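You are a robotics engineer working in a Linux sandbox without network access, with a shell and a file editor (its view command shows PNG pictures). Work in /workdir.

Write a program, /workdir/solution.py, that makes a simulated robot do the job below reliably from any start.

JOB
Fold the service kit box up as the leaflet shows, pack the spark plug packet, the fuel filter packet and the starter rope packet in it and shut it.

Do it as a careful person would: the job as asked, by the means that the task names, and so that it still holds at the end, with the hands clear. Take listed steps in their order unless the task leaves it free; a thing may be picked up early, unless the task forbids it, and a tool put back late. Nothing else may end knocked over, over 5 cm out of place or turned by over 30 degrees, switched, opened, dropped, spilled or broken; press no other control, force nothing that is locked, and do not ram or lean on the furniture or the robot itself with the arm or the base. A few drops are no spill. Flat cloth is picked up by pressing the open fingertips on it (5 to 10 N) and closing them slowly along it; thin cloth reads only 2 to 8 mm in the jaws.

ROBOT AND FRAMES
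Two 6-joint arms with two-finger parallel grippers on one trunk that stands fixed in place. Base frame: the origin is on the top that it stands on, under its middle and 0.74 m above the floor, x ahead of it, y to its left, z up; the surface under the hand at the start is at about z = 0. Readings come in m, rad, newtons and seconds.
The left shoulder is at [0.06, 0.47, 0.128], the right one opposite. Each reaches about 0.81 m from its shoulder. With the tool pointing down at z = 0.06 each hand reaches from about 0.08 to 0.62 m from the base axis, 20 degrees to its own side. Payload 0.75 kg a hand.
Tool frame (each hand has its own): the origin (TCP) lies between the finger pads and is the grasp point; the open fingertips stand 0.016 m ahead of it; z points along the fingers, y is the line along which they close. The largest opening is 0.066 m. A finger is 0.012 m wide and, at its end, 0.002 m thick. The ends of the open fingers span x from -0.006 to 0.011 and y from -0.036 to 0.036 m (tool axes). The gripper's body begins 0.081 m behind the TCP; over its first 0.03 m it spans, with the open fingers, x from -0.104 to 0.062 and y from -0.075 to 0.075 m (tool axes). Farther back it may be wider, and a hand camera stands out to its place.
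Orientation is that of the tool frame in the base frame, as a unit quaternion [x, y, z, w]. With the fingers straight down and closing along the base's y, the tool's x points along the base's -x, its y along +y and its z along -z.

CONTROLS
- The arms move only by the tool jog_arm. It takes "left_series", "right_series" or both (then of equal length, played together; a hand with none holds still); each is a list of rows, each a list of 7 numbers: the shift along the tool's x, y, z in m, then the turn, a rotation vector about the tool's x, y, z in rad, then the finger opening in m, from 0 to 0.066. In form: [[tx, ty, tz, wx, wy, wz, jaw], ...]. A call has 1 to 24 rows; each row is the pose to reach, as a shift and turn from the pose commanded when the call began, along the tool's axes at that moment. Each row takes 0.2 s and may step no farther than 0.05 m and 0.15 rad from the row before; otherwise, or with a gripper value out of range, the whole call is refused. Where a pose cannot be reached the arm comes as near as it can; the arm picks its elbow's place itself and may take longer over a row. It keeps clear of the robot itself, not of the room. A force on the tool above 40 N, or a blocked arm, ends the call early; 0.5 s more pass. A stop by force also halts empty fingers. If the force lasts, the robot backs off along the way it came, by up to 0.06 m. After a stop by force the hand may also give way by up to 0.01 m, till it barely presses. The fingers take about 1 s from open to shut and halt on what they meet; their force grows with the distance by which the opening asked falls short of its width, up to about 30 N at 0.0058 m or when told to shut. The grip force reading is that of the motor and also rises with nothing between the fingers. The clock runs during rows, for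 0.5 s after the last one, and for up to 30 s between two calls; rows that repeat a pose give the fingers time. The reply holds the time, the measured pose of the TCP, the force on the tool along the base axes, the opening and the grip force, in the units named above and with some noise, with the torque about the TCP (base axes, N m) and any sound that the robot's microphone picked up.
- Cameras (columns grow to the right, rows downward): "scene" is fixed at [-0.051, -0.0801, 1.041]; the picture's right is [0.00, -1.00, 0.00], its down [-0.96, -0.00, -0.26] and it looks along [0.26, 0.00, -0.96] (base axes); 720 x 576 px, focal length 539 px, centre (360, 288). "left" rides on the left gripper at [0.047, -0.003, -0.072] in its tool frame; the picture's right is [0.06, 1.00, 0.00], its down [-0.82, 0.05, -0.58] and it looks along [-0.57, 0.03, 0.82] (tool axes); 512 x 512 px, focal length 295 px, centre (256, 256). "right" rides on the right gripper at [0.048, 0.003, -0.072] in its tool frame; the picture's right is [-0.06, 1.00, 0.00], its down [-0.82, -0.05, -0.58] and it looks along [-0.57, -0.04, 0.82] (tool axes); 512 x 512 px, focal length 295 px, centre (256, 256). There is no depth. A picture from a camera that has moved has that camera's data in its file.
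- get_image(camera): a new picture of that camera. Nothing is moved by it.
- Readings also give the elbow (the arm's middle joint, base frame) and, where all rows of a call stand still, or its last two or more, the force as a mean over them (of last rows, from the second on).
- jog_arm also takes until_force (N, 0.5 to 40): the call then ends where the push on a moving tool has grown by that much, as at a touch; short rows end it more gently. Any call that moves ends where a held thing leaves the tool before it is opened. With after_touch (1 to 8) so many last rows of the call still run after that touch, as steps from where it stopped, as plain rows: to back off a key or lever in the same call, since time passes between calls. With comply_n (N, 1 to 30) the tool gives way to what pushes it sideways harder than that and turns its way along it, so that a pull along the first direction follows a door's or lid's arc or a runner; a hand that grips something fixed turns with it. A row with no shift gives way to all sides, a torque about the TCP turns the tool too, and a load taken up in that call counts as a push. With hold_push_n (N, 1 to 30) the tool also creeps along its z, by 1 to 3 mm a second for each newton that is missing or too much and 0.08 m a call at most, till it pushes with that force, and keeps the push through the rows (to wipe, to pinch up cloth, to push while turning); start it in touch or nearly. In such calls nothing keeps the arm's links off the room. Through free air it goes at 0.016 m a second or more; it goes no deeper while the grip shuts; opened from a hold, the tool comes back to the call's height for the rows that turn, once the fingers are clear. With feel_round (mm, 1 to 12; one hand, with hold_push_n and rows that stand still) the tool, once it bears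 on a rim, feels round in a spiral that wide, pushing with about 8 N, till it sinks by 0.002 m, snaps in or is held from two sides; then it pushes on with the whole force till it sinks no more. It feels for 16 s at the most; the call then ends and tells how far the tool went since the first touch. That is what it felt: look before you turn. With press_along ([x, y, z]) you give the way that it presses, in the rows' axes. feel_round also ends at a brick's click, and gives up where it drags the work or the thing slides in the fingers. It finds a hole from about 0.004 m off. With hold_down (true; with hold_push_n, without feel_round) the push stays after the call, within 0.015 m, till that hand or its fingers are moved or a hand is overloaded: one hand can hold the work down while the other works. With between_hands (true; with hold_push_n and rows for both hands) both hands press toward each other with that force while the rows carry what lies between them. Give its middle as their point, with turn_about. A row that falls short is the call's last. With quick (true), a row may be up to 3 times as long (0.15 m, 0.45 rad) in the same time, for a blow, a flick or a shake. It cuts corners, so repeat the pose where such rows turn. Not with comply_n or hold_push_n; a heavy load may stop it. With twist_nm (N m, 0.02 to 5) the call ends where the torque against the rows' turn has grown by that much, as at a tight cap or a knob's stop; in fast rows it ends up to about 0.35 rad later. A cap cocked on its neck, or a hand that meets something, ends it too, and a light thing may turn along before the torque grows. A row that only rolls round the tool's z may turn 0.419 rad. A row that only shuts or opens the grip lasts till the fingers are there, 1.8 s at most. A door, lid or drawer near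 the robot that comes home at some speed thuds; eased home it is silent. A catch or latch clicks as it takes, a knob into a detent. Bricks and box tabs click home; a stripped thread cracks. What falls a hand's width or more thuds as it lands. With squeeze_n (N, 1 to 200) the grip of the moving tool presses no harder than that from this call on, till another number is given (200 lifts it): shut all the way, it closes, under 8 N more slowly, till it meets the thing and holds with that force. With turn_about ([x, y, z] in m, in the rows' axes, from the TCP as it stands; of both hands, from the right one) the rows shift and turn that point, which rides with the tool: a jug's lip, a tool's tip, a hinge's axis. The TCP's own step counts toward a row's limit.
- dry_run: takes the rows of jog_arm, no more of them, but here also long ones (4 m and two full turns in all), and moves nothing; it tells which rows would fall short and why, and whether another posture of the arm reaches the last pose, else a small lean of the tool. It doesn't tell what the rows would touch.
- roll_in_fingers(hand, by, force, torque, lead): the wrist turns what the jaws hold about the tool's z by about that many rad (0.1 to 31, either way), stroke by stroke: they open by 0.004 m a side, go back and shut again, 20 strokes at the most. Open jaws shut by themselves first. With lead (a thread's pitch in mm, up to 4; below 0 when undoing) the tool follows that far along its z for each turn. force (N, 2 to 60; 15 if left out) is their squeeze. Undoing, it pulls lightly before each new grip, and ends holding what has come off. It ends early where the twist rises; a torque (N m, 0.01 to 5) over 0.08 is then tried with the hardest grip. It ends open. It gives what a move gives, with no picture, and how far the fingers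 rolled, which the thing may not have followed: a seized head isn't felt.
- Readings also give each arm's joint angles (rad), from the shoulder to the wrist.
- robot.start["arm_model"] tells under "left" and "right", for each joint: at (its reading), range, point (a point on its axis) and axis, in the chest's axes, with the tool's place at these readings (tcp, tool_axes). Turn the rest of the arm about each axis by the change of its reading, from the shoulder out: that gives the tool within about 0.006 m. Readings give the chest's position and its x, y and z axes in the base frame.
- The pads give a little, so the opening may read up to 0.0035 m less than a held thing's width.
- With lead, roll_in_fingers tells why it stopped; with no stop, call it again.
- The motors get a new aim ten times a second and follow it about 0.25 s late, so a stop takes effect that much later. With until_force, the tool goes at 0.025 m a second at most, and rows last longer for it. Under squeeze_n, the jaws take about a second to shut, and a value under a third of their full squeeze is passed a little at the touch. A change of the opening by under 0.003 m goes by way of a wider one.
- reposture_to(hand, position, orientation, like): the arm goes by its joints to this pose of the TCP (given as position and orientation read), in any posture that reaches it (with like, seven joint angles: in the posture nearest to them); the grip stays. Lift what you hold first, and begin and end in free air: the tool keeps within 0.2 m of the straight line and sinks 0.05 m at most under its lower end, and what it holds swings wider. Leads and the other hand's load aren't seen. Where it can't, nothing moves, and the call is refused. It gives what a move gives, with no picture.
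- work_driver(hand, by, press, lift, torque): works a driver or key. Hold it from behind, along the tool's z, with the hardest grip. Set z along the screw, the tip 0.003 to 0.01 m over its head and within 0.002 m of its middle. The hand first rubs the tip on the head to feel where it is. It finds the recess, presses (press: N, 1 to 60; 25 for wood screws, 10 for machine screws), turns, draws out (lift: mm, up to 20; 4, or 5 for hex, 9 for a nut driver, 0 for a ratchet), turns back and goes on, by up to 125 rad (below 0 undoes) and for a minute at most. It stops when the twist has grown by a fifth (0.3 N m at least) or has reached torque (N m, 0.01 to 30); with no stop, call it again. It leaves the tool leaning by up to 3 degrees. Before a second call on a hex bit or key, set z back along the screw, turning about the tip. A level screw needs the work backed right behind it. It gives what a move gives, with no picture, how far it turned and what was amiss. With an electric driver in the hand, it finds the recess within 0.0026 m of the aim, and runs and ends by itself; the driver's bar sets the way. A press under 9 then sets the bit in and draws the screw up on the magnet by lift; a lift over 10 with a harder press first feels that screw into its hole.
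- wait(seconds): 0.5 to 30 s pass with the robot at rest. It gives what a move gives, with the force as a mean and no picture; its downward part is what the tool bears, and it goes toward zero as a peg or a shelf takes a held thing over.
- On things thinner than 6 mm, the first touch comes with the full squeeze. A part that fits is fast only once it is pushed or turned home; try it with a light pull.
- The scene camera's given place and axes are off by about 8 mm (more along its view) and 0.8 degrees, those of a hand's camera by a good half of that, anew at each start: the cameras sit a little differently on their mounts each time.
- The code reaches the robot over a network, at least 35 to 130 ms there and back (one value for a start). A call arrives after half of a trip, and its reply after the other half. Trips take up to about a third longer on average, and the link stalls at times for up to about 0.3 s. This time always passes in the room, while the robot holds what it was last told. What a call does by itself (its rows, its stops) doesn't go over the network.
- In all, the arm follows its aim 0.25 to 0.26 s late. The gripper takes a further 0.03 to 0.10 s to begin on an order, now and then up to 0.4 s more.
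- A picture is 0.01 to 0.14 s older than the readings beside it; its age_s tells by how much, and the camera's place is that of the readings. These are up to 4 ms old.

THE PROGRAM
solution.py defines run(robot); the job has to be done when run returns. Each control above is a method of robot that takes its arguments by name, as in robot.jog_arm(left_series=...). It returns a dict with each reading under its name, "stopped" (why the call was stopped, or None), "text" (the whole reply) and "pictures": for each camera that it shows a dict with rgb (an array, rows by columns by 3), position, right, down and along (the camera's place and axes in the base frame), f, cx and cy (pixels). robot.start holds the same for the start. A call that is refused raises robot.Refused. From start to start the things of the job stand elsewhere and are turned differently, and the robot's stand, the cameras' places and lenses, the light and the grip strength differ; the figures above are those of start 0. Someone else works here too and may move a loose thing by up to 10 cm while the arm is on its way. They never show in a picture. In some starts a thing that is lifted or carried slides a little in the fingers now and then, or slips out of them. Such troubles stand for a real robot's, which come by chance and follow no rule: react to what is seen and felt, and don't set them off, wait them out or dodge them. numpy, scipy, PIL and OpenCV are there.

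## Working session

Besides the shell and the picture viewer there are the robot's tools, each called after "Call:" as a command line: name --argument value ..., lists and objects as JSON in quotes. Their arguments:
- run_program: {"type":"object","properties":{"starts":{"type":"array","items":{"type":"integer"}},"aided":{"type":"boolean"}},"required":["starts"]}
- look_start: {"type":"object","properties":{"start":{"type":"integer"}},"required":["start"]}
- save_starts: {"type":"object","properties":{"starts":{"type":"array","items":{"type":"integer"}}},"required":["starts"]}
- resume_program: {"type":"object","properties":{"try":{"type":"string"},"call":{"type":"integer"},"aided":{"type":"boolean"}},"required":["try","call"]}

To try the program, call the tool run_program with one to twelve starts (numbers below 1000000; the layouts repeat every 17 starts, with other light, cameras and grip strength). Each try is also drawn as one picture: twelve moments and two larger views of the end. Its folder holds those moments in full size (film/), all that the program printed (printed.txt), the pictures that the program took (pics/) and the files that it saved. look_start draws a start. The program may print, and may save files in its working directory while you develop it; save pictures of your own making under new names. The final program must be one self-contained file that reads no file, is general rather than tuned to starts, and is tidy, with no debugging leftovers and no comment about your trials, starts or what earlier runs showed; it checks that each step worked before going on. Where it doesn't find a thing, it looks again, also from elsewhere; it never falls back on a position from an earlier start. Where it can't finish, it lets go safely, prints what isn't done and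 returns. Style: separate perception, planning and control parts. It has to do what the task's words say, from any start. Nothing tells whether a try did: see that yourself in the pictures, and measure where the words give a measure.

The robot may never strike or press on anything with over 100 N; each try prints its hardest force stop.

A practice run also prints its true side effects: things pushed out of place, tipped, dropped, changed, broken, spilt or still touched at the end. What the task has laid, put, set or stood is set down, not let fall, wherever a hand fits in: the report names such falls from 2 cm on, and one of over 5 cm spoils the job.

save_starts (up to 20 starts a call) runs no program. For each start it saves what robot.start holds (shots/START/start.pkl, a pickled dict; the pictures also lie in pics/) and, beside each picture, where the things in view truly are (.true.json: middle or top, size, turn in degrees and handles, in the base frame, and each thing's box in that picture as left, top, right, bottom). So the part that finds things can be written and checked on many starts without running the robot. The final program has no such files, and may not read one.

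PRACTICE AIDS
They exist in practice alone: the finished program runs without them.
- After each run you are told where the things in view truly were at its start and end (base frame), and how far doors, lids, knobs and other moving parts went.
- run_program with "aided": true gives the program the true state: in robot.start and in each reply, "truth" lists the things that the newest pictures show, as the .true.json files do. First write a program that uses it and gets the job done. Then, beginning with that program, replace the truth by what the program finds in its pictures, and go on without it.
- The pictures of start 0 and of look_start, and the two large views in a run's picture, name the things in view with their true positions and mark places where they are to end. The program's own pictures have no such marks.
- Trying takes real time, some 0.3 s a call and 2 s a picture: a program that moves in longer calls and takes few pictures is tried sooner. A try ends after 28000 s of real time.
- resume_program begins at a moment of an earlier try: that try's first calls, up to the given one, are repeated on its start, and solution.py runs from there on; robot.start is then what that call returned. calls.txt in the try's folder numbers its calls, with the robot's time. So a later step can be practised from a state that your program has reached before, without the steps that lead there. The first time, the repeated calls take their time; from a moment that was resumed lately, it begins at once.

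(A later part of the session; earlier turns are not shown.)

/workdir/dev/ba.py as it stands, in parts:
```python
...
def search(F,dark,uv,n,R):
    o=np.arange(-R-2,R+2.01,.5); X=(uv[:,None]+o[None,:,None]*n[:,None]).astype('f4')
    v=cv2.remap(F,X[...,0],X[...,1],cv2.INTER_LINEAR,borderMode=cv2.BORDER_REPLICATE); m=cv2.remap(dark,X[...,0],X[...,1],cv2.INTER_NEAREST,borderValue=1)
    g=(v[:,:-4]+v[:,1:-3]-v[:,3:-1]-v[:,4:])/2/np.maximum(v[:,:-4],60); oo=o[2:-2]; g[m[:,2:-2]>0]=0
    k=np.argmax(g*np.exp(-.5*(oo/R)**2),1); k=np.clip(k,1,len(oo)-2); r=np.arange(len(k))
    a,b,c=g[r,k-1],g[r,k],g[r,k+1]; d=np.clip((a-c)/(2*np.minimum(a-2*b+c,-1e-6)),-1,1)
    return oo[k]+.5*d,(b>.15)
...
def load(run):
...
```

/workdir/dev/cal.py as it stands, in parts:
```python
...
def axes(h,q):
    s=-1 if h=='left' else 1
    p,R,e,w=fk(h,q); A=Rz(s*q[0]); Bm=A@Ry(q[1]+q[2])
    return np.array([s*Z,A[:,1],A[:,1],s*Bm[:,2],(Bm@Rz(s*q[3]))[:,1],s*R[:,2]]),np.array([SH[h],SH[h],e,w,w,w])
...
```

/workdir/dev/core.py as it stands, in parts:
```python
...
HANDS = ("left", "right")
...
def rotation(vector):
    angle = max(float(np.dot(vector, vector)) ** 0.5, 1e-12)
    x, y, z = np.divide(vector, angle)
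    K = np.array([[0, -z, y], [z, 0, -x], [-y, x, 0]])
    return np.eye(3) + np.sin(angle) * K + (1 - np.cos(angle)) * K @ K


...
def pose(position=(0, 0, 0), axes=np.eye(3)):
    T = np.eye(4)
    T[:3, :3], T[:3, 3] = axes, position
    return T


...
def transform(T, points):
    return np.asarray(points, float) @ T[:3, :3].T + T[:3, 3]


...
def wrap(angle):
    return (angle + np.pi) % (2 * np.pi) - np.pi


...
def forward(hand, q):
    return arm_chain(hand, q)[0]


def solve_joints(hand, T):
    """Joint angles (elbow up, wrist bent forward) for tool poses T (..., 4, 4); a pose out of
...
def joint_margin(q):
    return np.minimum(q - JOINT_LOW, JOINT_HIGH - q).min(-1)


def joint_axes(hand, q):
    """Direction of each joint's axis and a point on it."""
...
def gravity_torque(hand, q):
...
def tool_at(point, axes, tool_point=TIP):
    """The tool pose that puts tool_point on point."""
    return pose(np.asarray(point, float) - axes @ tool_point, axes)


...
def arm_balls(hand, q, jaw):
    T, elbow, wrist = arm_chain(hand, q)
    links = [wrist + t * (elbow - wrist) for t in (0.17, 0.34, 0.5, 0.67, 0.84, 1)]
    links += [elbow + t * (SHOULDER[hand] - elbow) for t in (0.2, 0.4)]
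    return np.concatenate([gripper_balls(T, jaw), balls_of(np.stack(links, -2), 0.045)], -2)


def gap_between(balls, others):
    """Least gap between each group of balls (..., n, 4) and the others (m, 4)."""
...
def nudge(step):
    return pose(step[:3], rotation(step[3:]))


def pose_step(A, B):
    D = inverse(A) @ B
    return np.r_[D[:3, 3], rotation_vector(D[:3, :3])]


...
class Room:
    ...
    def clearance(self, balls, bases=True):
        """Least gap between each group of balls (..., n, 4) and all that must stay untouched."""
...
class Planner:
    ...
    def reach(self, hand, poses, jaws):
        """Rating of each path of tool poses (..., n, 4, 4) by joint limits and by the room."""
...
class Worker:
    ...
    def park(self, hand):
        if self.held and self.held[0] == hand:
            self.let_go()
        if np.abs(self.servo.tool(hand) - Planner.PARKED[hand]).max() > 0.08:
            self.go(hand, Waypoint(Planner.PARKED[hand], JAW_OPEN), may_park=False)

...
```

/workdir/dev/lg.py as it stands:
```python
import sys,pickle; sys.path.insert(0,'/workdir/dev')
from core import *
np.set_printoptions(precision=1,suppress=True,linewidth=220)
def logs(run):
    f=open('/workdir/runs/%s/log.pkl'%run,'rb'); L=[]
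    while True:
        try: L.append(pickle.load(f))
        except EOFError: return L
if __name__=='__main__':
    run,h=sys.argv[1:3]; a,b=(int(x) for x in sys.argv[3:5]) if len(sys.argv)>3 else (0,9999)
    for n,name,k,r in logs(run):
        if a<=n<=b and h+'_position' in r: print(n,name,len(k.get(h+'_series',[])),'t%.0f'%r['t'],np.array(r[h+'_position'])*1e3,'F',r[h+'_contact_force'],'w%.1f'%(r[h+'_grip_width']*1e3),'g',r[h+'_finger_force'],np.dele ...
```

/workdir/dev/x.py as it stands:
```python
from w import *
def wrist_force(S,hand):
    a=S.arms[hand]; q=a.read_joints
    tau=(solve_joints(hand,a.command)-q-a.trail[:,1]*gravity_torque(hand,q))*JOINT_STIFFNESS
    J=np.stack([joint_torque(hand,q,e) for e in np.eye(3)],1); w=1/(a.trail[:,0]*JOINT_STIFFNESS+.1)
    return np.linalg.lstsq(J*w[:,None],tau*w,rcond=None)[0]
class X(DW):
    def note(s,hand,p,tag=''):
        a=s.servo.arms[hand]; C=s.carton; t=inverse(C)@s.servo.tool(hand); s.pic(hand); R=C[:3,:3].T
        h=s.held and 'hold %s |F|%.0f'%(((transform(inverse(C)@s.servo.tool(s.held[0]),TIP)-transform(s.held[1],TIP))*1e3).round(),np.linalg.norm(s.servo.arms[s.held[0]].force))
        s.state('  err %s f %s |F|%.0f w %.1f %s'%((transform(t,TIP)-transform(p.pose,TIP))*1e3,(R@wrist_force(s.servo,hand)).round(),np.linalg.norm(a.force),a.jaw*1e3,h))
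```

```bash
cd /workdir && head -24 runs/031_start4/printed.txt | cut -c1-220; python dev/lg.py 031_start4 left 84 106
```

```text
== left side right 0.875 0.03 0.34745633499999995
60   err [-2.4 -0.4  1.2] f [ 18.   0. -15.] |F|21 w 65.7 hold [-5.  1. -0.] |F|35 box [0.22, -0.195, 0.002] -10.0 0 
62   err [-2.8 -0.4  0.9] f [13. -0. -2.] |F|15 w 65.7 hold [-7.  1. -1.] |F|22 box [0.22, -0.195, 0.001] -10.0 0 LS=34
64 look box [0.22, -0.195, 0.001] -10.0 0 LS=12
== right side right 0.945 0 0.3765305090000002
76   err [-0.1 -0.6  0.1] f [-16.   1. -12.] |F|27 w 66.5 hold [3. 4. 0.] |F|28 box [0.219, -0.193, 0.002] -10.0 0 LS=12
78   err [-2.1 -3.3  1.4] f [-11.   2. -14.] |F|17 w 66.4 hold [ 7.  6. -0.] |F|22 box [0.217, -0.193, 0.001] -12.0 0 RS=37 LS=12
80 look box [0.217, -0.193, 0.001] -12.0 0 RS=14 LS=12
== left wing left 1.0 0 0.1352648219999999
93   err [-2.3 -1.4  0.4] f [ 17.  -1. -11.] |F|34 w 66.2 hold [-2. -2.  0.] |F|25 box [0.217, -0.195, 0.002] -11.0 0 RS=14 LS=12
   [94] left hand out of reach, approached as far as the arm can row 2 (row 2: the arm would meet the other arm; short by 0.023 m and 0.035 rad)
95   err [ -9.2  -1.8 -21.4] f [ 8. 15. -1.] |F|34 w 66.2 hold [-2. -2.  0.] |F|25 box [0.217, -0.195, 0.002] -11.0 0 RS=14 LS=12
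97 look box [0.217, -0.195, 0.002] -11.0 0 RS=14 LS=12
== right wing right 1.0 0 0.1096509000000001
   refit None
   [104] STOP stopped in row 2 (left hand): the force on the tool passed its limit at 45 N (the readings are from after the stop); the commanded pose is now the measured one
Traceback (most recent call last):
  File "solution.py", line 8, in run
    d.perform(ch.step,st); d.look(st.hand,False)
    ~~~~~~~~~^^^^^^^^^^^^
85 jog_arm 0 t154 [245.7 476.9 205.9] F [8.3, -1.6, 1.9] w66.1 g 0.1 [0.0, -0.56, 2.16, -0.04, 1.56, 0.04] 
86 jog_arm 0 t156 [245.5 476.9 205.7] F [7.4, -1.4, 1.3] w66.1 g 0.1 [0.0, -0.56, 2.16, -0.04, 1.56, 0.04] 
87 jog_arm 0 t157 [245.3 476.9 205.5] F [7.7, -0.3, 1.5] w66.1 g 0.1 [0.0, -0.56, 2.16, -0.04, 1.56, 0.04] 
88 jog_arm 24 t162 [149.   14.   94.4] F [-0.2, -3.0, 5.5] w66.1 g 0.0 [1.46, 0.4, 1.48, -0.21, 1.24, -0.22] 
89 jog_arm 1 t163 [150.7   5.5  57.2] F [-0.4, -3.6, 4.6] w66.1 g 0.0 [1.46, 0.47, 1.49, -0.22, 1.16, -0.2] 
91 jog_arm 4 t165 [151.6   4.   26.2] F [-0.6, -2.9, 5.7] w66.1 g 0.1 [1.46, 0.52, 1.52, -0.22, 1.08, -0.2] 
92 jog_arm 9 t167 [158.1   0.6  21.8] F [-21.3, 26.3, 4.0] w66.2 g 0.2 [1.45, 0.54, 1.51, -0.23, 1.07, -0.22] 
94 jog_arm 16 t168 [158.1   0.2  21.7] F [-20.8, 25.9, 4.5] w66.2 g 0.2 [1.45, 0.54, 1.51, -0.23, 1.07, -0.22] 
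96 jog_arm 6 t171 [150.7   3.9  44.5] F [1.0, 2.5, -8.6] w66.1 g 0.1 [1.47, 0.5, 1.5, -0.23, 1.14, -0.2] 
98 jog_arm 0 t172 [150.8   3.4  45.6] F [0.3, 0.3, -7.1] w66.1 g 0.0 [1.47, 0.5, 1.5, -0.23, 1.14, -0.2] 
99 jog_arm 0 t176 [150.4   2.4  47.4] F [0.7, -2.0, -5.6] w66.1 g 0.1 [1.47, 0.49, 1.49, -0.23, 1.14, -0.2] 
100 jog_arm 16 t180 [217.1  -8.2  27.3] F [-6.5, 19.3, -0.4] w45.1 g 0.1 [1.27, 0.65, 1.28, -0.05, 1.25, -2.03] 
102 jog_arm 4 t182 [232.2 -11.   22.2] F [2.1, -8.3, 3.4] w0.1 g 22.3 [1.25, 0.65, 1.29, -0.05, 1.19, -2.12] 
103 jog_arm 5 t184 [233.7 -12.2  17.7] F [1.7, -2.0, 38.1] w0.1 g 21.6 [1.24, 0.66, 1.3, -0.05, 1.17, -2.12] 
104 jog_arm 3 t185 [233.8 -12.7  17.9] F [-0.3, -1.4, 0.3] w0.1 g 0.1 [1.24, 0.66, 1.3, -0.05, 1.17, -2.12] stopped in row 2 (left hand): the force on the tool passed its limit at 45 N (the readings are from after the stop); the commanded pose is now the measured one
```

View /workdir/runs/031_start4/film.png

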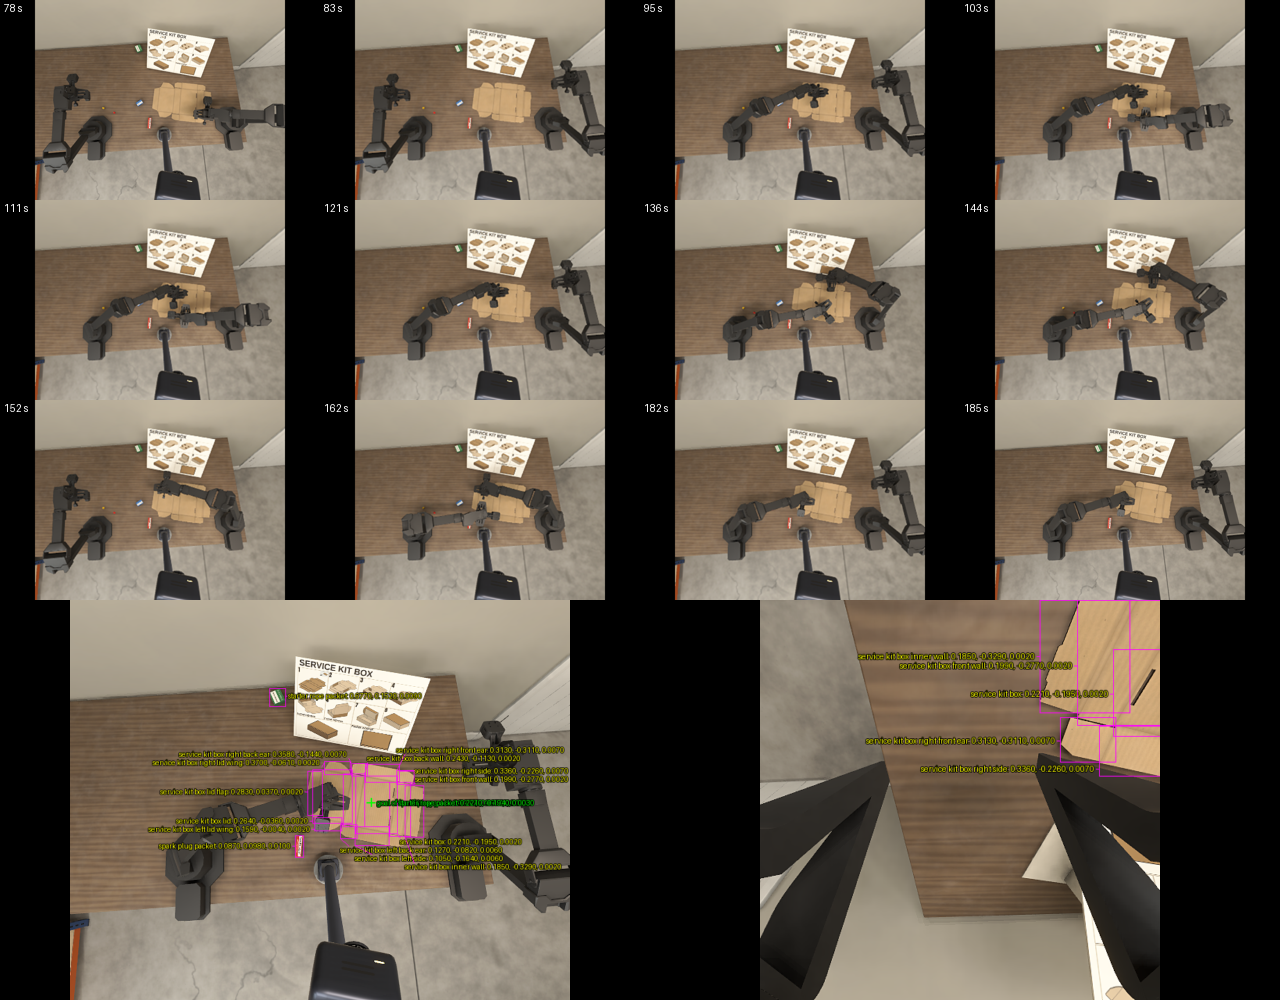

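```bash
cd /workdir
cat > solution.py <<'EOF'
import sys; sys.path.insert(0,'/workdir/dev')
from x import *
import re
def guess(a):
    q=a.read_joints; axes,points=joint_axes(a.hand,q); tcp=a.read_pose[:3,3]
    return np.cross(axes,tcp-points)@a.force+axes@a.torque
def run(robot):
    d=X(robot,('025_start4',48)); S=d.servo; rng=np.random.default_rng(0); out=[]
    def rnd(p):
        lean=rng.uniform(0,45)*DEG
        return tool_at(p,rotation(rng.uniform(-3.14,3.14)*EZ)@rotation((np.pi+lean)*EY)@rotation(rng.uniform(-3.14,3.14)*EZ))
    def ok(h,T): return d.planner.reach(h,T[None,None],JAW_OPEN)[0]>.5
    for k in range(8):
        h=HANDS[k%2]; o=OTHER[h]; d.park(o)
        while True:
            T=rnd([rng.uniform(.15,.33),rng.uniform(-.15,.1),.08])
            if ok(h,T): break
        d.go(h,Waypoint(T,0. if k%4<2 else JAW_OPEN))
        a=S.arms[h]; a.torque=np.array(S.reply[h+'_ft_torque'])
        print('cmd check',((solve_joints(h,a.command)-a.read_joints-a.trail[:,1]*gravity_torque(h,a.read_joints))*1e3),(-guess(a)/JOINT_STIFFNESS*1e3))
        qh=solve_joints(h,a.command); B=arm_balls(h,qh,a.jaw); n=0
        while n<16:
            ang=rng.uniform(-3.14,3.14); u=np.array([np.cos(ang),np.sin(ang),0]); U=rnd(T[:3,3]+[0,0,rng.uniform(-.02,.02)])
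            Ts=np.array([pose(u*r)@U for r in np.arange(.34,0,-.005)]); qs=solve_joints(o,Ts); g=gap_between(arm_balls(o,qs,JAW_OPEN),B)
            if g[0]<.09 or g.min()>-.03: continue
            i=int(np.argmax(g<.08)); Ts,qs,g=Ts[i:i+23],qs[i:i+23],g[i:i+23]
            if joint_margin(qs).min()<.1 or d.room.clearance(arm_balls(o,qs,JAW_OPEN)).min()<-.0: continue
            r=robot.dry_run(**{o+'_series':[[*pose_step(S.arms[o].command,x).tolist(),JAW_OPEN] for x in Ts]}); n+=1
            if k==0 and n<3: print(r['text'][:700])
            out.append((h,qh,a.jaw,qs,g,r['text']))
    pickle.dump(out,open('probe.pkl','wb'))
EOF
```

```text
(no output)
```

Call:
resume_program --try "025_start4" --call 48 --aided true

```text
start 4: the program ran to its end; ended at 164 s after 145 calls; force stops 0; side effects: none; picture: runs/032_start4/film.png
truly, at the start (base frame, m): service kit box middle [0.214, -0.144, 0.002], turned -38.0 degrees; spark plug packet middle [0.087, 0.098, 0.01], turned 172.0 degrees; service kit box inside top [0.215, -0.143, 0.003], turned -38.0 degrees; fuel filter packet middle [0.237, 0.162, 0.01], turned 120.0 degrees; starter rope packet middle [0.677, 0.152, 0.009], turned 20.0 degrees; service kit box right back ear middle [0.36, -0.153, 0.002], turned to 0.0 degrees (shut 90.0, open 0.0); service kit box right side middle [0.308, -0.219, 0.002], turned to 0.0 degrees (shut 90.0, open 0.0); box leaflet middle [0.549, -0.132, 0.133], turned -105.0 degrees; service kit box right lid wing middle [0.404, -0.081, 0.002], turned to 0.0 degrees (shut 90.0, open 0.0); service kit box lid flap middle [0.363, 0.044, 0.002], turned to 0.0 degrees (shut 90.0, open 0.0); service kit box right front ear middle [0.253, -0.287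, 0.002], turned to -0.0 degrees (shut 90.0, open 0.0); service kit box back wall middle [0.267, -0.077, 0.002], turned to -0.0 degrees (shut 90.0, open 0.0); service kit box left lid wing middle [0.232, 0.055, 0.002], turned to 0.0 degrees (shut 90.0, open 0.0); service kit box lid middle [0.316, -0.015, 0.002], turned to -0.0 degrees (shut 90.0, open 0.0); service kit box front wall middle [0.16, -0.211, 0.002], turned to -0.0 degrees (shut 90.0, open 0.0); service kit box wall top middle [0.144, -0.232, 0.002], turned to -0.0 degrees (shut 90.0, open 0.0)
truly, at the end (base frame, m): service kit box middle [0.221, -0.196, 0.002], turned -10.0 degrees; spark plug packet middle [0.087, 0.098, 0.01], turned 172.0 degrees; service kit box inside top [0.221, -0.194, 0.003], turned -10.0 degrees; fuel filter packet middle [0.237, 0.162, 0.01], turned 120.0 degrees; starter rope packet middle [0.677, 0.152, 0.009], turned 20.0 degrees; service kit box back wall middle [0.236, -0.112, 0.002], turned to -0.0 degrees (shut 90.0, open 0.0); service kit box lid middle [0.25, -0.033, 0.002], turned to -0.0 degrees (shut 90.0, open 0.0); service kit box right back ear middle [0.354, -0.134, 0.002], turned to 0.0 degrees (shut 90.0, open 0.0); service kit box right lid wing middle [0.358, -0.05, 0.002], turned to 0.0 degrees (shut 90.0, open 0.0); service kit box right side middle [0.339, -0.217, 0.002], turned to 0.0 degrees (shut 90.0, open 0.0); service kit box left back ear middle [0.118, -0.091, 0.002], turned to 0.0 degrees (shut 90.0, open 0.0); service kit box left lid wing middle [0.143, -0.011, 0.002], turned to 0.0 degrees (shut 90.0, open 0.0); service kit box lid flap middle [0.264, 0.041, 0.002], turned to 0.0 degrees (shut 90.0, open 0.0); service kit box left side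 middle [0.103, -0.175, 0.002], turned to 0.0 degrees (shut 90.0, open 0.0); service kit box front wall middle [0.206, -0.28, 0.002], turned to 0.1 degrees (shut 90.0, open 0.0); yellow spray tip middle [0.22, 0.43, 0.008], turned -95.0 degrees
truly, parts that move: service kit box right back ear turns from 90 (shut) to 0 (open) degrees: 0 at the start, 0 to 0 on the way, 0 at the end; service kit box right side turns from 90 (shut) to 0 (open) degrees: 0 at the start, 0 to 0 on the way, 0 at the end; service kit box right lid wing turns from 90 (shut) to 0 (open) degrees: 0 at the start, 0 to 0 on the way, 0 at the end; service kit box lid flap turns from 90 (shut) to 0 (open) degrees: 0 at the start, 0 to 0 on the way, 0 at the end; service kit box right front ear turns from 90 (shut) to 0 (open) degrees: -0 at the start, -0 to 0.1 on the way, 0.1 at the end; service kit box back wall turns from 90 (shut) to 0 (open) degrees: -0 at the start, -0 to -0 on the way, -0 at the end; service kit box left lid wing turns from 90 (shut) to 0 (open) degrees: 0 at the start, 0 to 0 on the way, 0 at the end; service kit box lid turns from 90 (shut) to 0 (open) degrees: -0 at the start, -0 to -0 on the way, -0 at the end
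cmd check [  0.9  27.1 -11.4   2.9   5.3  -4.9] [-15.3 -11.6 -25.6  11.8 -81.   -1. ]
every row is in reach
every row is in reach
cmd check [  3.   47.8 -53.2  -0.9  24.    5.9] [ -8.   -9.5 -24.2  -0.8 -76.3   0.3]
cmd check [ -1.5  36.  -33.7   2.7  12.3   3.1] [ -4.2  -6.8 -24.3   9.3 -69.8   2.5]
cmd check [ 5.6 18.6  4.1  8.4 -7.   4.5] [ 0.4  4.8  3.7 -1.6 -4.   3.2]
cmd check [ 3.6 20.2 -4.8 -7.1 -9.   8.2] [  3.1  -5.  -21.5 -11.1 -50.9  -0.4]
cmd check [  3.   28.8 -16.2   1.1   3.2   3.3] [-10.2  -3.3 -17.9  13.5 -41.1   1.3]
cmd check [  4.9  25.9 -14.9  -1.9   5.7  -1.7] [  7.9  -7.8 -25.   -8.7 -65.   -1.1]
cmd check [ 3.9 17.8 -9.1 -4.6  0.4 -5.3] [  2.1  -3.4 -18.7  -2.2 -43.8  -3. ]
```

```bash
cd /workdir && cat > dev/kfit.py <<'EOF'
from lg import *
def data(run,snap,last=9999):
    st=pickle.load(open('/workdir/runs/%s/snap%d.pkl'%snap,'rb')); cmd={h:st['arms'][h]['command'] for h in HANDS}; D=[]
    for n,name,k,r in logs(run):
        if n>last or r['stopped'] or any('out of reach' in x for x in r): break
        if name=='reposture_to': cmd[k['hand']]=pose(k['position'],Rotation.from_quat(k['orientation']).as_matrix())
        for h in HANDS:
            if h+'_series' in k:
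                cmd[h]=cmd[h]@nudge(np.array(k[h+'_series'][-1][:6]))
                q=np.delete(r[h+'_joint angles'],2); D.append((h,solve_joints(h,cmd[h]),q,np.array(r[h+'_contact_force']),np.array(r[h+'_ft_torque']),n))
    return D
if __name__=='__main__':
    D=data('031_start4',('025_start4',48))+data('026_start4',('025_start4',48))+data('028_start4',('025_start4',48))+data('025_start4',('006_start4',33))
    A=[];b=[]
    for h,qc,q,F,T,n in D:
        ax,pt=joint_axes(h,q); J=np.hstack([np.cross(ax,forward(h,q)[:3,3]-pt),ax]); M=-np.linalg.inv(J)[:3]
        g=gravity_torque(h,q); A.append(np.hstack([M*wrap(qc-q),M[:,1:5]*g[1:5]])); b.append(F)
    A=np.vstack(A); b=np.concatenate(b); w=np.ones(len(b))
    for _ in range(10):
        x=np.linalg.lstsq(A*w[:,None],b*w,rcond=None)[0]; e=b-A@x; w=1/np.sqrt(1+(e/1.5)**2)
    np.set_printoptions(precision=2); print(len(D),x,np.percentile(abs(e),[50,90,99]))
EOF
cd dev; python kfit.py; python - <<'EOF'
import pickle,re,numpy as np
P=pickle.load(open('/workdir/runs/032_start4/probe.pkl','rb'))
import collections
R=collections.defaultdict(list)
for h,qh,jaw,qs,g,t in P:
    m=re.search(r'row (\d+)',t)
    if m: R[re.sub(r'[\d.]+','#',t)[:110]].append(round(g[int(m.group(1))-1]*1e3))
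    else: R[t].append(round(g.min()*1e3))
for k,v in R.items(): print(k,sorted(v))
print([t for *_,t in P if 'every' not in t][:2])
EOF
```

```text
176 [130.13 112.32 166.49 -47.63 -57.65 -16.74   0.38   0.43   1.05  -1.77] [ 2.23  8.7  22.96]
every row is in reach [-33, -32, -32, -31, -30, -30, -30, -30, -30, -30, -30, -30, -29, -29, -29, -29, -29, -29, -29, -28, -28, -27, -27, -27, -27, -27, -27, -26, -25, -25, -25, -25, -24, -24, -24, -23, -23, -23, -22, -22, -22, -22, -22, -21, -21, -20, -20, -20, -19, -19, -18, -18, -17, -17, -16, -16, -16, -16, -16, -16, -16, -15, -15, -14, -14, -13, -12, -12, -11, -10, -10, -10, -9, -9, -8, -8, -8, -8, -8, -7, -7, -7, -7, -5, -3, -3, -2, 0, 1, 1, 2, 2, 3, 3, 4, 4, 4, 8, 9, 15]
right hand would fall short: row #, # (row #: the arm would meet the other arm; short by # m and # rad; anothe [-5]
right hand would fall short: row # (row #: the arm would meet the other arm; short by # m and # rad; no clear  [-14]
left hand would fall short: row # (row #: the arm would meet the other arm; short by # m and # rad; no clear p [-15]
left hand would fall short: row #, # (row #: the arm would meet the other arm; short by # m and # rad; no clea [-14, -8, -1]
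left hand would fall short: row #, #, #, #, #, #, #, #, #, #, #, #, #, #, #, #, #, #, #, #, #, #, # (row #: jo [75, 75, 78, 78, 79, 80]
left hand would fall short: row # (row #: the arm would meet the other arm; short by # m and # rad; another po [-6]
right hand would fall short: row #, #, #, #, #, #, #, #, #, #, #, #, #, #, #, #, #, #, #, #, #, #, # (row #: j [75, 76, 77, 77, 77, 77, 78, 78, 79, 79]
right hand would fall short: row #, #, #, #, #, # (row #: the arm would meet the other arm; short by # m and # [10]
right hand would fall short: row #, #, #, # (row #: the arm would meet the other arm; short by # m and # rad;  [-5, 3]
right hand would fall short: row #, #, #, #, #, #, #, #, # (row #: the arm would meet the other arm; short by  [11]
left hand would fall short: row #, #, # (row #: the arm would meet the other arm; short by # m and # rad; no c [-8]
['right hand would fall short: row 22, 23 (row 22: the arm would meet the other arm; short by 0.003 m and 0.0 rad; another posture of the arm reaches the last pose)', 'right hand would fall short: row 23 (row 23: the arm would meet the other arm; short by 0.005 m and 0.0 rad; no clear posture reaches the last pose from here; it does with the tool turned by [0.157, 0.209, 0.0] rad about the base axes)']
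```

```bash
cd /workdir/dev && cat > kfit2.py <<'EOF'
from kfit import *
D=data('031_start4',('025_start4',48))+data('026_start4',('025_start4',48))+data('028_start4',('025_start4',48))+data('025_start4',('006_start4',33))
np.set_printoptions(precision=2)
def fit(mk,tag):
    A=[];b=[]
    for h,qc,q,F,T,n in D:
        ax,pt=joint_axes(h,q); J=np.hstack([np.cross(ax,forward(h,q)[:3,3]-pt),ax]); M=-mk(J)
        g=gravity_torque(h,q); A.append(np.hstack([M*wrap(qc-q),M[:,1:5]*g[1:5]])); b.append(F)
    A=np.vstack(A); b=np.concatenate(b); w=np.ones(len(b))
    for _ in range(10):
        x=np.linalg.lstsq(A*w[:,None],b*w,rcond=None)[0]; e=b-A@x; w=1/np.sqrt(1+(e/1.5)**2)
    print(tag,x,np.percentile(abs(e),[50,90,99]))
fit(lambda J:np.linalg.pinv(J[:,:3]),'pinv')
fit(lambda J:np.hstack([np.linalg.inv(J[:3,:3]),np.zeros((3,3))])+1e-9,'first3')
for lam in (.01,.03,.1):
  for s in (.02,.05,.1,.3,1):
    S=np.r_[1,1,1,s,s,s]
    fit(lambda J:np.linalg.solve((J*S).T@(J*S)+lam**2*np.eye(6),(J*S).T)[:3],'damp %g %g'%(lam,s))
EOF
python kfit2.py
```

```text
pinv [129.74 165.2  371.74 114.43 119.66  -0.     0.69   0.84   0.06   0.8 ] [ 2.32  8.1  16.36]
first3 [ 1.28e+02  1.25e+02  1.91e+02 -5.89e+10 -5.03e+10 -2.60e+10  5.44e-01  5.57e-01  1.01e+09 -6.14e+09] [ 2.67 10.06 20.96]
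damp 0.01 0.02 [145.17 137.91 223.11  78.04  -1.23 -40.55   0.41   0.5   -1.82  -1.51] [ 2.1   7.82 17.75]
damp 0.01 0.05 [143.55 125.2  185.06 -12.14 -48.28 -18.49   0.38   0.42   0.07  -1.58] [ 2.1   8.69 20.53]
damp 0.01 0.1 [133.68 116.98 172.11 -41.76 -55.29 -15.5    0.38   0.42   1.06  -1.83] [ 2.21  8.77 22.03]
damp 0.01 0.3 [130.53 113.5  168.36 -47.43 -57.69 -16.39   0.38   0.43   1.08  -1.78] [ 2.19  8.69 22.81]
damp 0.01 1 [130.26 113.09 167.79 -48.06 -57.74 -16.46   0.38   0.43   1.11  -1.77] [ 2.2   8.69 22.86]
damp 0.03 0.02 [128.81 162.4  329.49 114.61 122.64 -64.87   0.66   0.78   0.27   0.49] [ 2.32  7.48 15.58]
damp 0.03 0.05 [144.73 144.64 238.05  85.64  14.88 -46.22   0.46   0.54  -1.61  -2.15] [ 2.15  7.27 17.69]
damp 0.03 0.1 [156.3  135.73 206.09  14.79 -35.89 -27.83   0.38   0.44  -1.28  -1.23] [ 2.05  8.27 18.45]
damp 0.03 0.3 [137.78 122.31 178.97 -40.42 -50.35 -15.27   0.38   0.43   1.46  -1.72] [ 2.16  8.66 21.11]
damp 0.03 1 [133.73 119.38 175.04 -48.74 -52.89 -14.41   0.39   0.43   1.75  -1.79] [ 2.19  8.73 21.61]
damp 0.1 0.02 [ 142.68  176.11  401.78  124.41  139.27 -750.77    0.71    0.82    0.37    1.64] [ 2.33  7.21 16.05]
damp 0.1 0.05 [ 141.37  175.83  380.    119.92  138.39 -133.41    0.71    0.79    0.38    1.5 ] [ 2.28  7.18 16.21]
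damp 0.1 0.1 [146.45 175.78 322.17 109.23  86.23 -53.22   0.66   0.7    0.25   0.46] [ 2.17  6.99 16.75]
damp 0.1 0.3 [175.58 162.69 257.33  25.28 -19.77 -35.53   0.48   0.51  -1.37  -1.07] [ 1.93  7.44 18.95]
damp 0.1 1 [171.55 157.56 241.5  -33.79 -28.67 -26.28   0.46   0.48   1.7   -0.73] [ 1.93  7.7  18.47]
```

```bash
cd /workdir/dev && cat > kfit3.py <<'EOF'
from kfit import *
D=data('031_start4',('025_start4',48))
np.set_printoptions(precision=1)
for h,qc,q,F,T,n in D:
    if np.linalg.norm(F)>17 or n in (88,89,91,58,59):
        ax,pt=joint_axes(h,q); tip=transform(forward(h,q),TIP); J=np.cross(ax,tip-pt); g=gravity_torque(h,q)
        dq=wrap(qc-q)-np.array([0,-3.6,-1.9,-20,-16,0])*1e-3*g
        print(n,h[0],'F',F,'T',T,'dq',dq*1e3,'K dq',dq*JOINT_STIFFNESS,'JtF',-J@F)
EOF
python kfit3.py
```

```text
51 l F [-9.9 21.1  0.2] T [ 0.3  0.  -0.1] dq [  2.   35.2 -27.   -3.9   8.4   4.8] K dq [ 0.3  9.2 -6.2 -0.2  0.5  0.1] JtF [-2.  -1.8 -5.4  0.2 -4.3 -0.1]
55 l F [ 1.9 -6.8 17.7] T [-0.7 -0.1  0.1] dq [  1.4  65.9  29.8 -23.3  23.    3.7] K dq [ 0.2 17.1  6.9 -1.3  1.4  0.1] JtF [-0.2 12.7  8.8 -1.4  2.7  0.1]
58 r F [0.3 3.6 5.6] T [-0.3  0.  -0.1] dq [-1.  14.4  8.1 -3.8 -2.1  6.1] K dq [-0.1  3.8  1.9 -0.2 -0.1  0.2] JtF [-0.1  2.3  2.7  0.2  0.7  0. ]
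59 l F [ 21.3 -18.8  20.6] T [-0.7 -0.5  0.3] dq [56.  74.4 33.7 -2.1 42.9  7.4] K dq [ 8.7 19.4  7.7 -0.1  2.7  0.2] JtF [ 9.9 17.  14.8 -0.2  7.3  0.1]
59 r F [-18.5   6.4   8.6] T [ 0.4  0.8 -0.2] dq [-41.3  20.8  12.2 -42.4  13.6 -10.7] K dq [-6.4  5.4  2.8 -2.3  0.8 -0.3] JtF [-6.4  3.5  4.1 -2.8  1.6 -0.1]
61 l F [11.5 -0.1 19.3] T [-0.4 -0.2  0.1] dq [43.9 73.7 32.  -6.7 28.9  7.4] K dq [ 6.8 19.2  7.4 -0.4  1.8  0.2] JtF [ 7.3 13.4  8.7  0.1  3.1  0. ]
63 l F [-0.3  0.8 23.3] T [-0.   0.2 -0.1] dq [ -2.2  72.7  21.9 -26.6   3.5   7.4] K dq [-0.3 18.9  5.  -1.5  0.2  0.2] JtF [-0.  15.4  8.8 -1.6  1.7  0. ]
67 l F [-3.7 27.  -0.8] T [0.3 0.1 0.1] dq [ -5.7  25.8 -11.6   0.5  -2.8   3.4] K dq [-0.9  6.7 -2.7  0.  -0.2  0.1] JtF [ 1.2 -2.8 -6.4 -0.2 -5.6 -0.1]
70 l F [  1.6 -18.7  15.4] T [0.3 0.  0.1] dq [-2.3 37.3 10.7  4.   6.3 -1. ] K dq [-0.4  9.7  2.4  0.2  0.4 -0. ] JtF [-1.4 12.1 10.3  0.7  4.8  0.1]
71 l F [  1.3 -20.5  20.8] T [-0.1 -0.2  0. ] dq [-2.3 66.8 22.6 12.6 22.6 -0.3] K dq [-0.4 17.4  5.2  0.7  1.4 -0. ] JtF [-1.9 15.8 12.8  0.9  5.5  0.1]
75 l F [-11.1 -17.   19.8] T [-0.   0.3  0. ] dq [-55.   62.2  20.5 -22.8   7.4  -2.3] K dq [-8.5 16.2  4.7 -1.3  0.5 -0.1] JtF [-9.2 14.5 11.  -1.4  4.7  0. ]
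75 r F [25.7  5.2  6.5] T [ 0.1 -1.2  0.1] dq [33.  20.8 26.1 32.8 32.7 14.4] K dq [5.1 5.4 6.  1.8 2.  0.4] JtF [ 5.3  5.2 10.4  1.7  5.   0.1]
77 l F [-11.6   4.4  18.7] T [-0.3 -0.  -0.2] dq [-39.9  65.6  14.4  -9.4  14.3  -4.1] K dq [-6.2 17.1  3.3 -0.5  0.9 -0.1] JtF [-6.6 11.1  5.2 -1.1  0.2 -0. ]
77 r F [17.1  0.5  1. ] T [ 0.2 -0.7 -0. ] dq [27.6  1.8 22.8 22.9 13.   4.1] K dq [4.3 0.5 5.2 1.3 0.8 0.1] JtF [4.3 1.6 5.2 1.8 3.  0.1]
79 l F [ 3.3 -3.1 19.1] T [-0.3 -0.2 -0.1] dq [ 4.  69.3 16.4 27.  20.5 -3.2] K dq [ 0.6 18.   3.8  1.5  1.3 -0.1] JtF [ 1.6 12.5  7.7  1.5  1.8  0. ]
87 r F [ 1.   4.3 16.7] T [0.1 0.1 0. ] dq [ 1.6 49.7 18.4  2.   9.   0.7] K dq [ 0.3 12.9  4.2  0.1  0.6  0. ] JtF [-0.5  8.9  6.1 -0.4  1.  -0. ]
88 l F [-0.2 -3.   5.5] T [0.3 0.1 0. ] dq [ 3.7 22.6  7.9 -2.8 -5.6  9.3] K dq [ 0.6  5.9  1.8 -0.2 -0.3  0.3] JtF [-0.4  2.7  2.5  0.2  0.6  0. ]
89 l F [-0.4 -3.6  4.6] T [0.3 0.1 0.1] dq [ 3.  19.5 13.   1.3 -9.5  4.7] K dq [ 0.5  5.1  3.   0.1 -0.6  0.1] JtF [-0.5  2.5  2.4  0.1  0.8  0. ]
91 l F [-0.6 -2.9  5.7] T [0.3 0.1 0.1] dq [-0.3 17.  11.5 -2.4 -3.5  4.7] K dq [-0.   4.4  2.7 -0.1 -0.2  0.1] JtF [-0.6  3.   2.5  0.1  0.6  0. ]
92 l F [-21.3  26.3   4. ] T [-0.1  0.2 -0.2] dq [-48.2  19.5 -11.9 -44.8 -16.6   4.5] K dq [-7.5  5.1 -2.7 -2.5 -1.   0.1] JtF [-7.2 -1.6 -8.9 -3.7 -5.8 -0.1]
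92 r F [16.1 -1.3 18.8] T [ 0.2 -0.6  0.1] dq [45.  51.5 24.  47.4 14.3  0.5] K dq [ 7.  13.4  5.5  2.6  0.9  0. ] JtF [ 7.5 10.2  7.3  2.7  1.4 -0. ]
```

```bash
cd /workdir/dev && cat > kfit4.py <<'EOF'
from kfit import *
D=data('031_start4',('025_start4',48))+data('026_start4',('025_start4',48))+data('028_start4',('025_start4',48))+data('025_start4',('006_start4',33))+data('032_start4',('025_start4',48))
np.set_printoptions(precision=2)
Fr=[]
for h,qc,q,F,T,n in D:
    g=gravity_torque(h,q); dq=wrap(qc-q)-np.array([0,-3.6,-1.9,-20,-16,0])*1e-3*g
    if forward(h,q)[2,3]>.035 and abs(dq[0])<.007 and abs(dq[3])<.012 and abs(dq[4])<.014 and abs(dq[1])>.012 and abs(dq[2])>.004: Fr.append((h,q,dq,F))
print(len(Fr))
def fit(mk,tag):
    A=[];b=[]
    for h,q,dq,F in Fr:
        ax,pt=joint_axes(h,q); J=np.hstack([np.cross(ax,forward(h,q)[:3,3]-pt),ax]); M=-mk(J)
        A.append(np.hstack([M*np.clip(dq/[.002,.017,.007,.002,.003,.004],-1,1),M[:,1:3]*gravity_torque(h,q)[1:3],M[:,1:3]*(abs(gravity_torque(h,q))*np.sign(dq))[1:3]])); b.append(F)
    A=np.vstack(A); b=np.concatenate(b); w=np.ones(len(b))
    for _ in range(10):
        x=np.linalg.lstsq(A*w[:,None],b*w,rcond=None)[0]; e=b-A@x; w=1/np.sqrt(1+(e/1.5)**2)
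    print(tag,x,np.percentile(abs(e),[50,90,99]))
fit(lambda J:np.linalg.pinv(J[:,:3]),'pinv')
fit(lambda J:np.linalg.inv(J)[:3],'inv')
fit(lambda J:np.hstack([np.linalg.inv(J[:3,:3]),np.zeros((3,3))]),'first3')
for lam in (.01,.03,.1):
  for s in (.05,.1,.3,1):
    S=np.r_[1,1,1,s,s,s]
    fit(lambda J:np.linalg.solve((J*S).T@(J*S)+lam**2*np.eye(6),(J*S).T)[:3],'damp %g %g'%(lam,s))
EOF
python kfit4.py
```

```text
70
pinv [  0.22   0.64 -11.41  -0.03   0.58  -0.    -0.24  -0.53   0.21   5.23] [ 1.32  5.18 10.87]
inv [ 0.1   1.4   1.73 -0.06  0.2   0.   -0.1  -0.05  0.12 -0.03] [0.65 1.8  4.31]
first3 [ 0.17  0.56 -1.67  0.    0.   -0.   -0.49 -0.56  0.29  1.31] [1.27 6.13 9.92]
damp 0.01 0.05 [ 0.11  1.12  0.3  -0.21  0.22 -0.02 -0.12 -0.07  0.19  0.51] [0.51 1.34 2.83]
damp 0.01 0.1 [ 0.1   1.33  1.26 -0.13  0.2   0.   -0.1  -0.05  0.14  0.14] [0.57 1.69 3.32]
damp 0.01 0.3 [ 0.1   1.38  1.61 -0.08  0.2   0.   -0.1  -0.05  0.12  0.02] [0.63 1.77 3.69]
damp 0.01 1 [ 0.1   1.39  1.65 -0.08  0.2   0.   -0.1  -0.05  0.12  0.  ] [0.63 1.78 3.85]
damp 0.03 0.05 [ 0.17  0.71 -2.7  -0.22  0.21 -0.03 -0.21 -0.2   0.33  1.79] [0.89 2.52 6.51]
damp 0.03 0.1 [ 0.11  0.91 -0.9  -0.35  0.24 -0.03 -0.14 -0.1   0.26  0.99] [0.53 1.54 3.35]
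damp 0.03 0.3 [ 0.11  1.23  0.64 -0.15  0.22 -0.02 -0.11 -0.06  0.17  0.38] [0.53 1.43 2.85]
damp 0.03 1 [ 0.1   1.3   0.96 -0.14  0.21 -0.01 -0.11 -0.06  0.15  0.26] [0.54 1.5  3.05]
damp 0.1 0.05 [  0.27   1.16 -12.13   0.01   0.54  -0.43  -0.19  -0.55   0.17   5.5 ] [ 1.26  4.97 10.64]
damp 0.1 0.1 [ 0.23  1.22 -5.26 -0.02  0.37 -0.12 -0.21 -0.34  0.22  2.98] [ 1.11  3.99 10.51]
damp 0.1 0.3 [ 0.13  1.2  -1.76 -0.62  0.28 -0.02 -0.18 -0.18  0.27  1.47] [ 0.79  2.4  10.05]
damp 0.1 1 [ 0.1   1.22 -1.45 -0.71  0.31  0.   -0.16 -0.15  0.26  1.29] [0.72 1.92 8.88]
```

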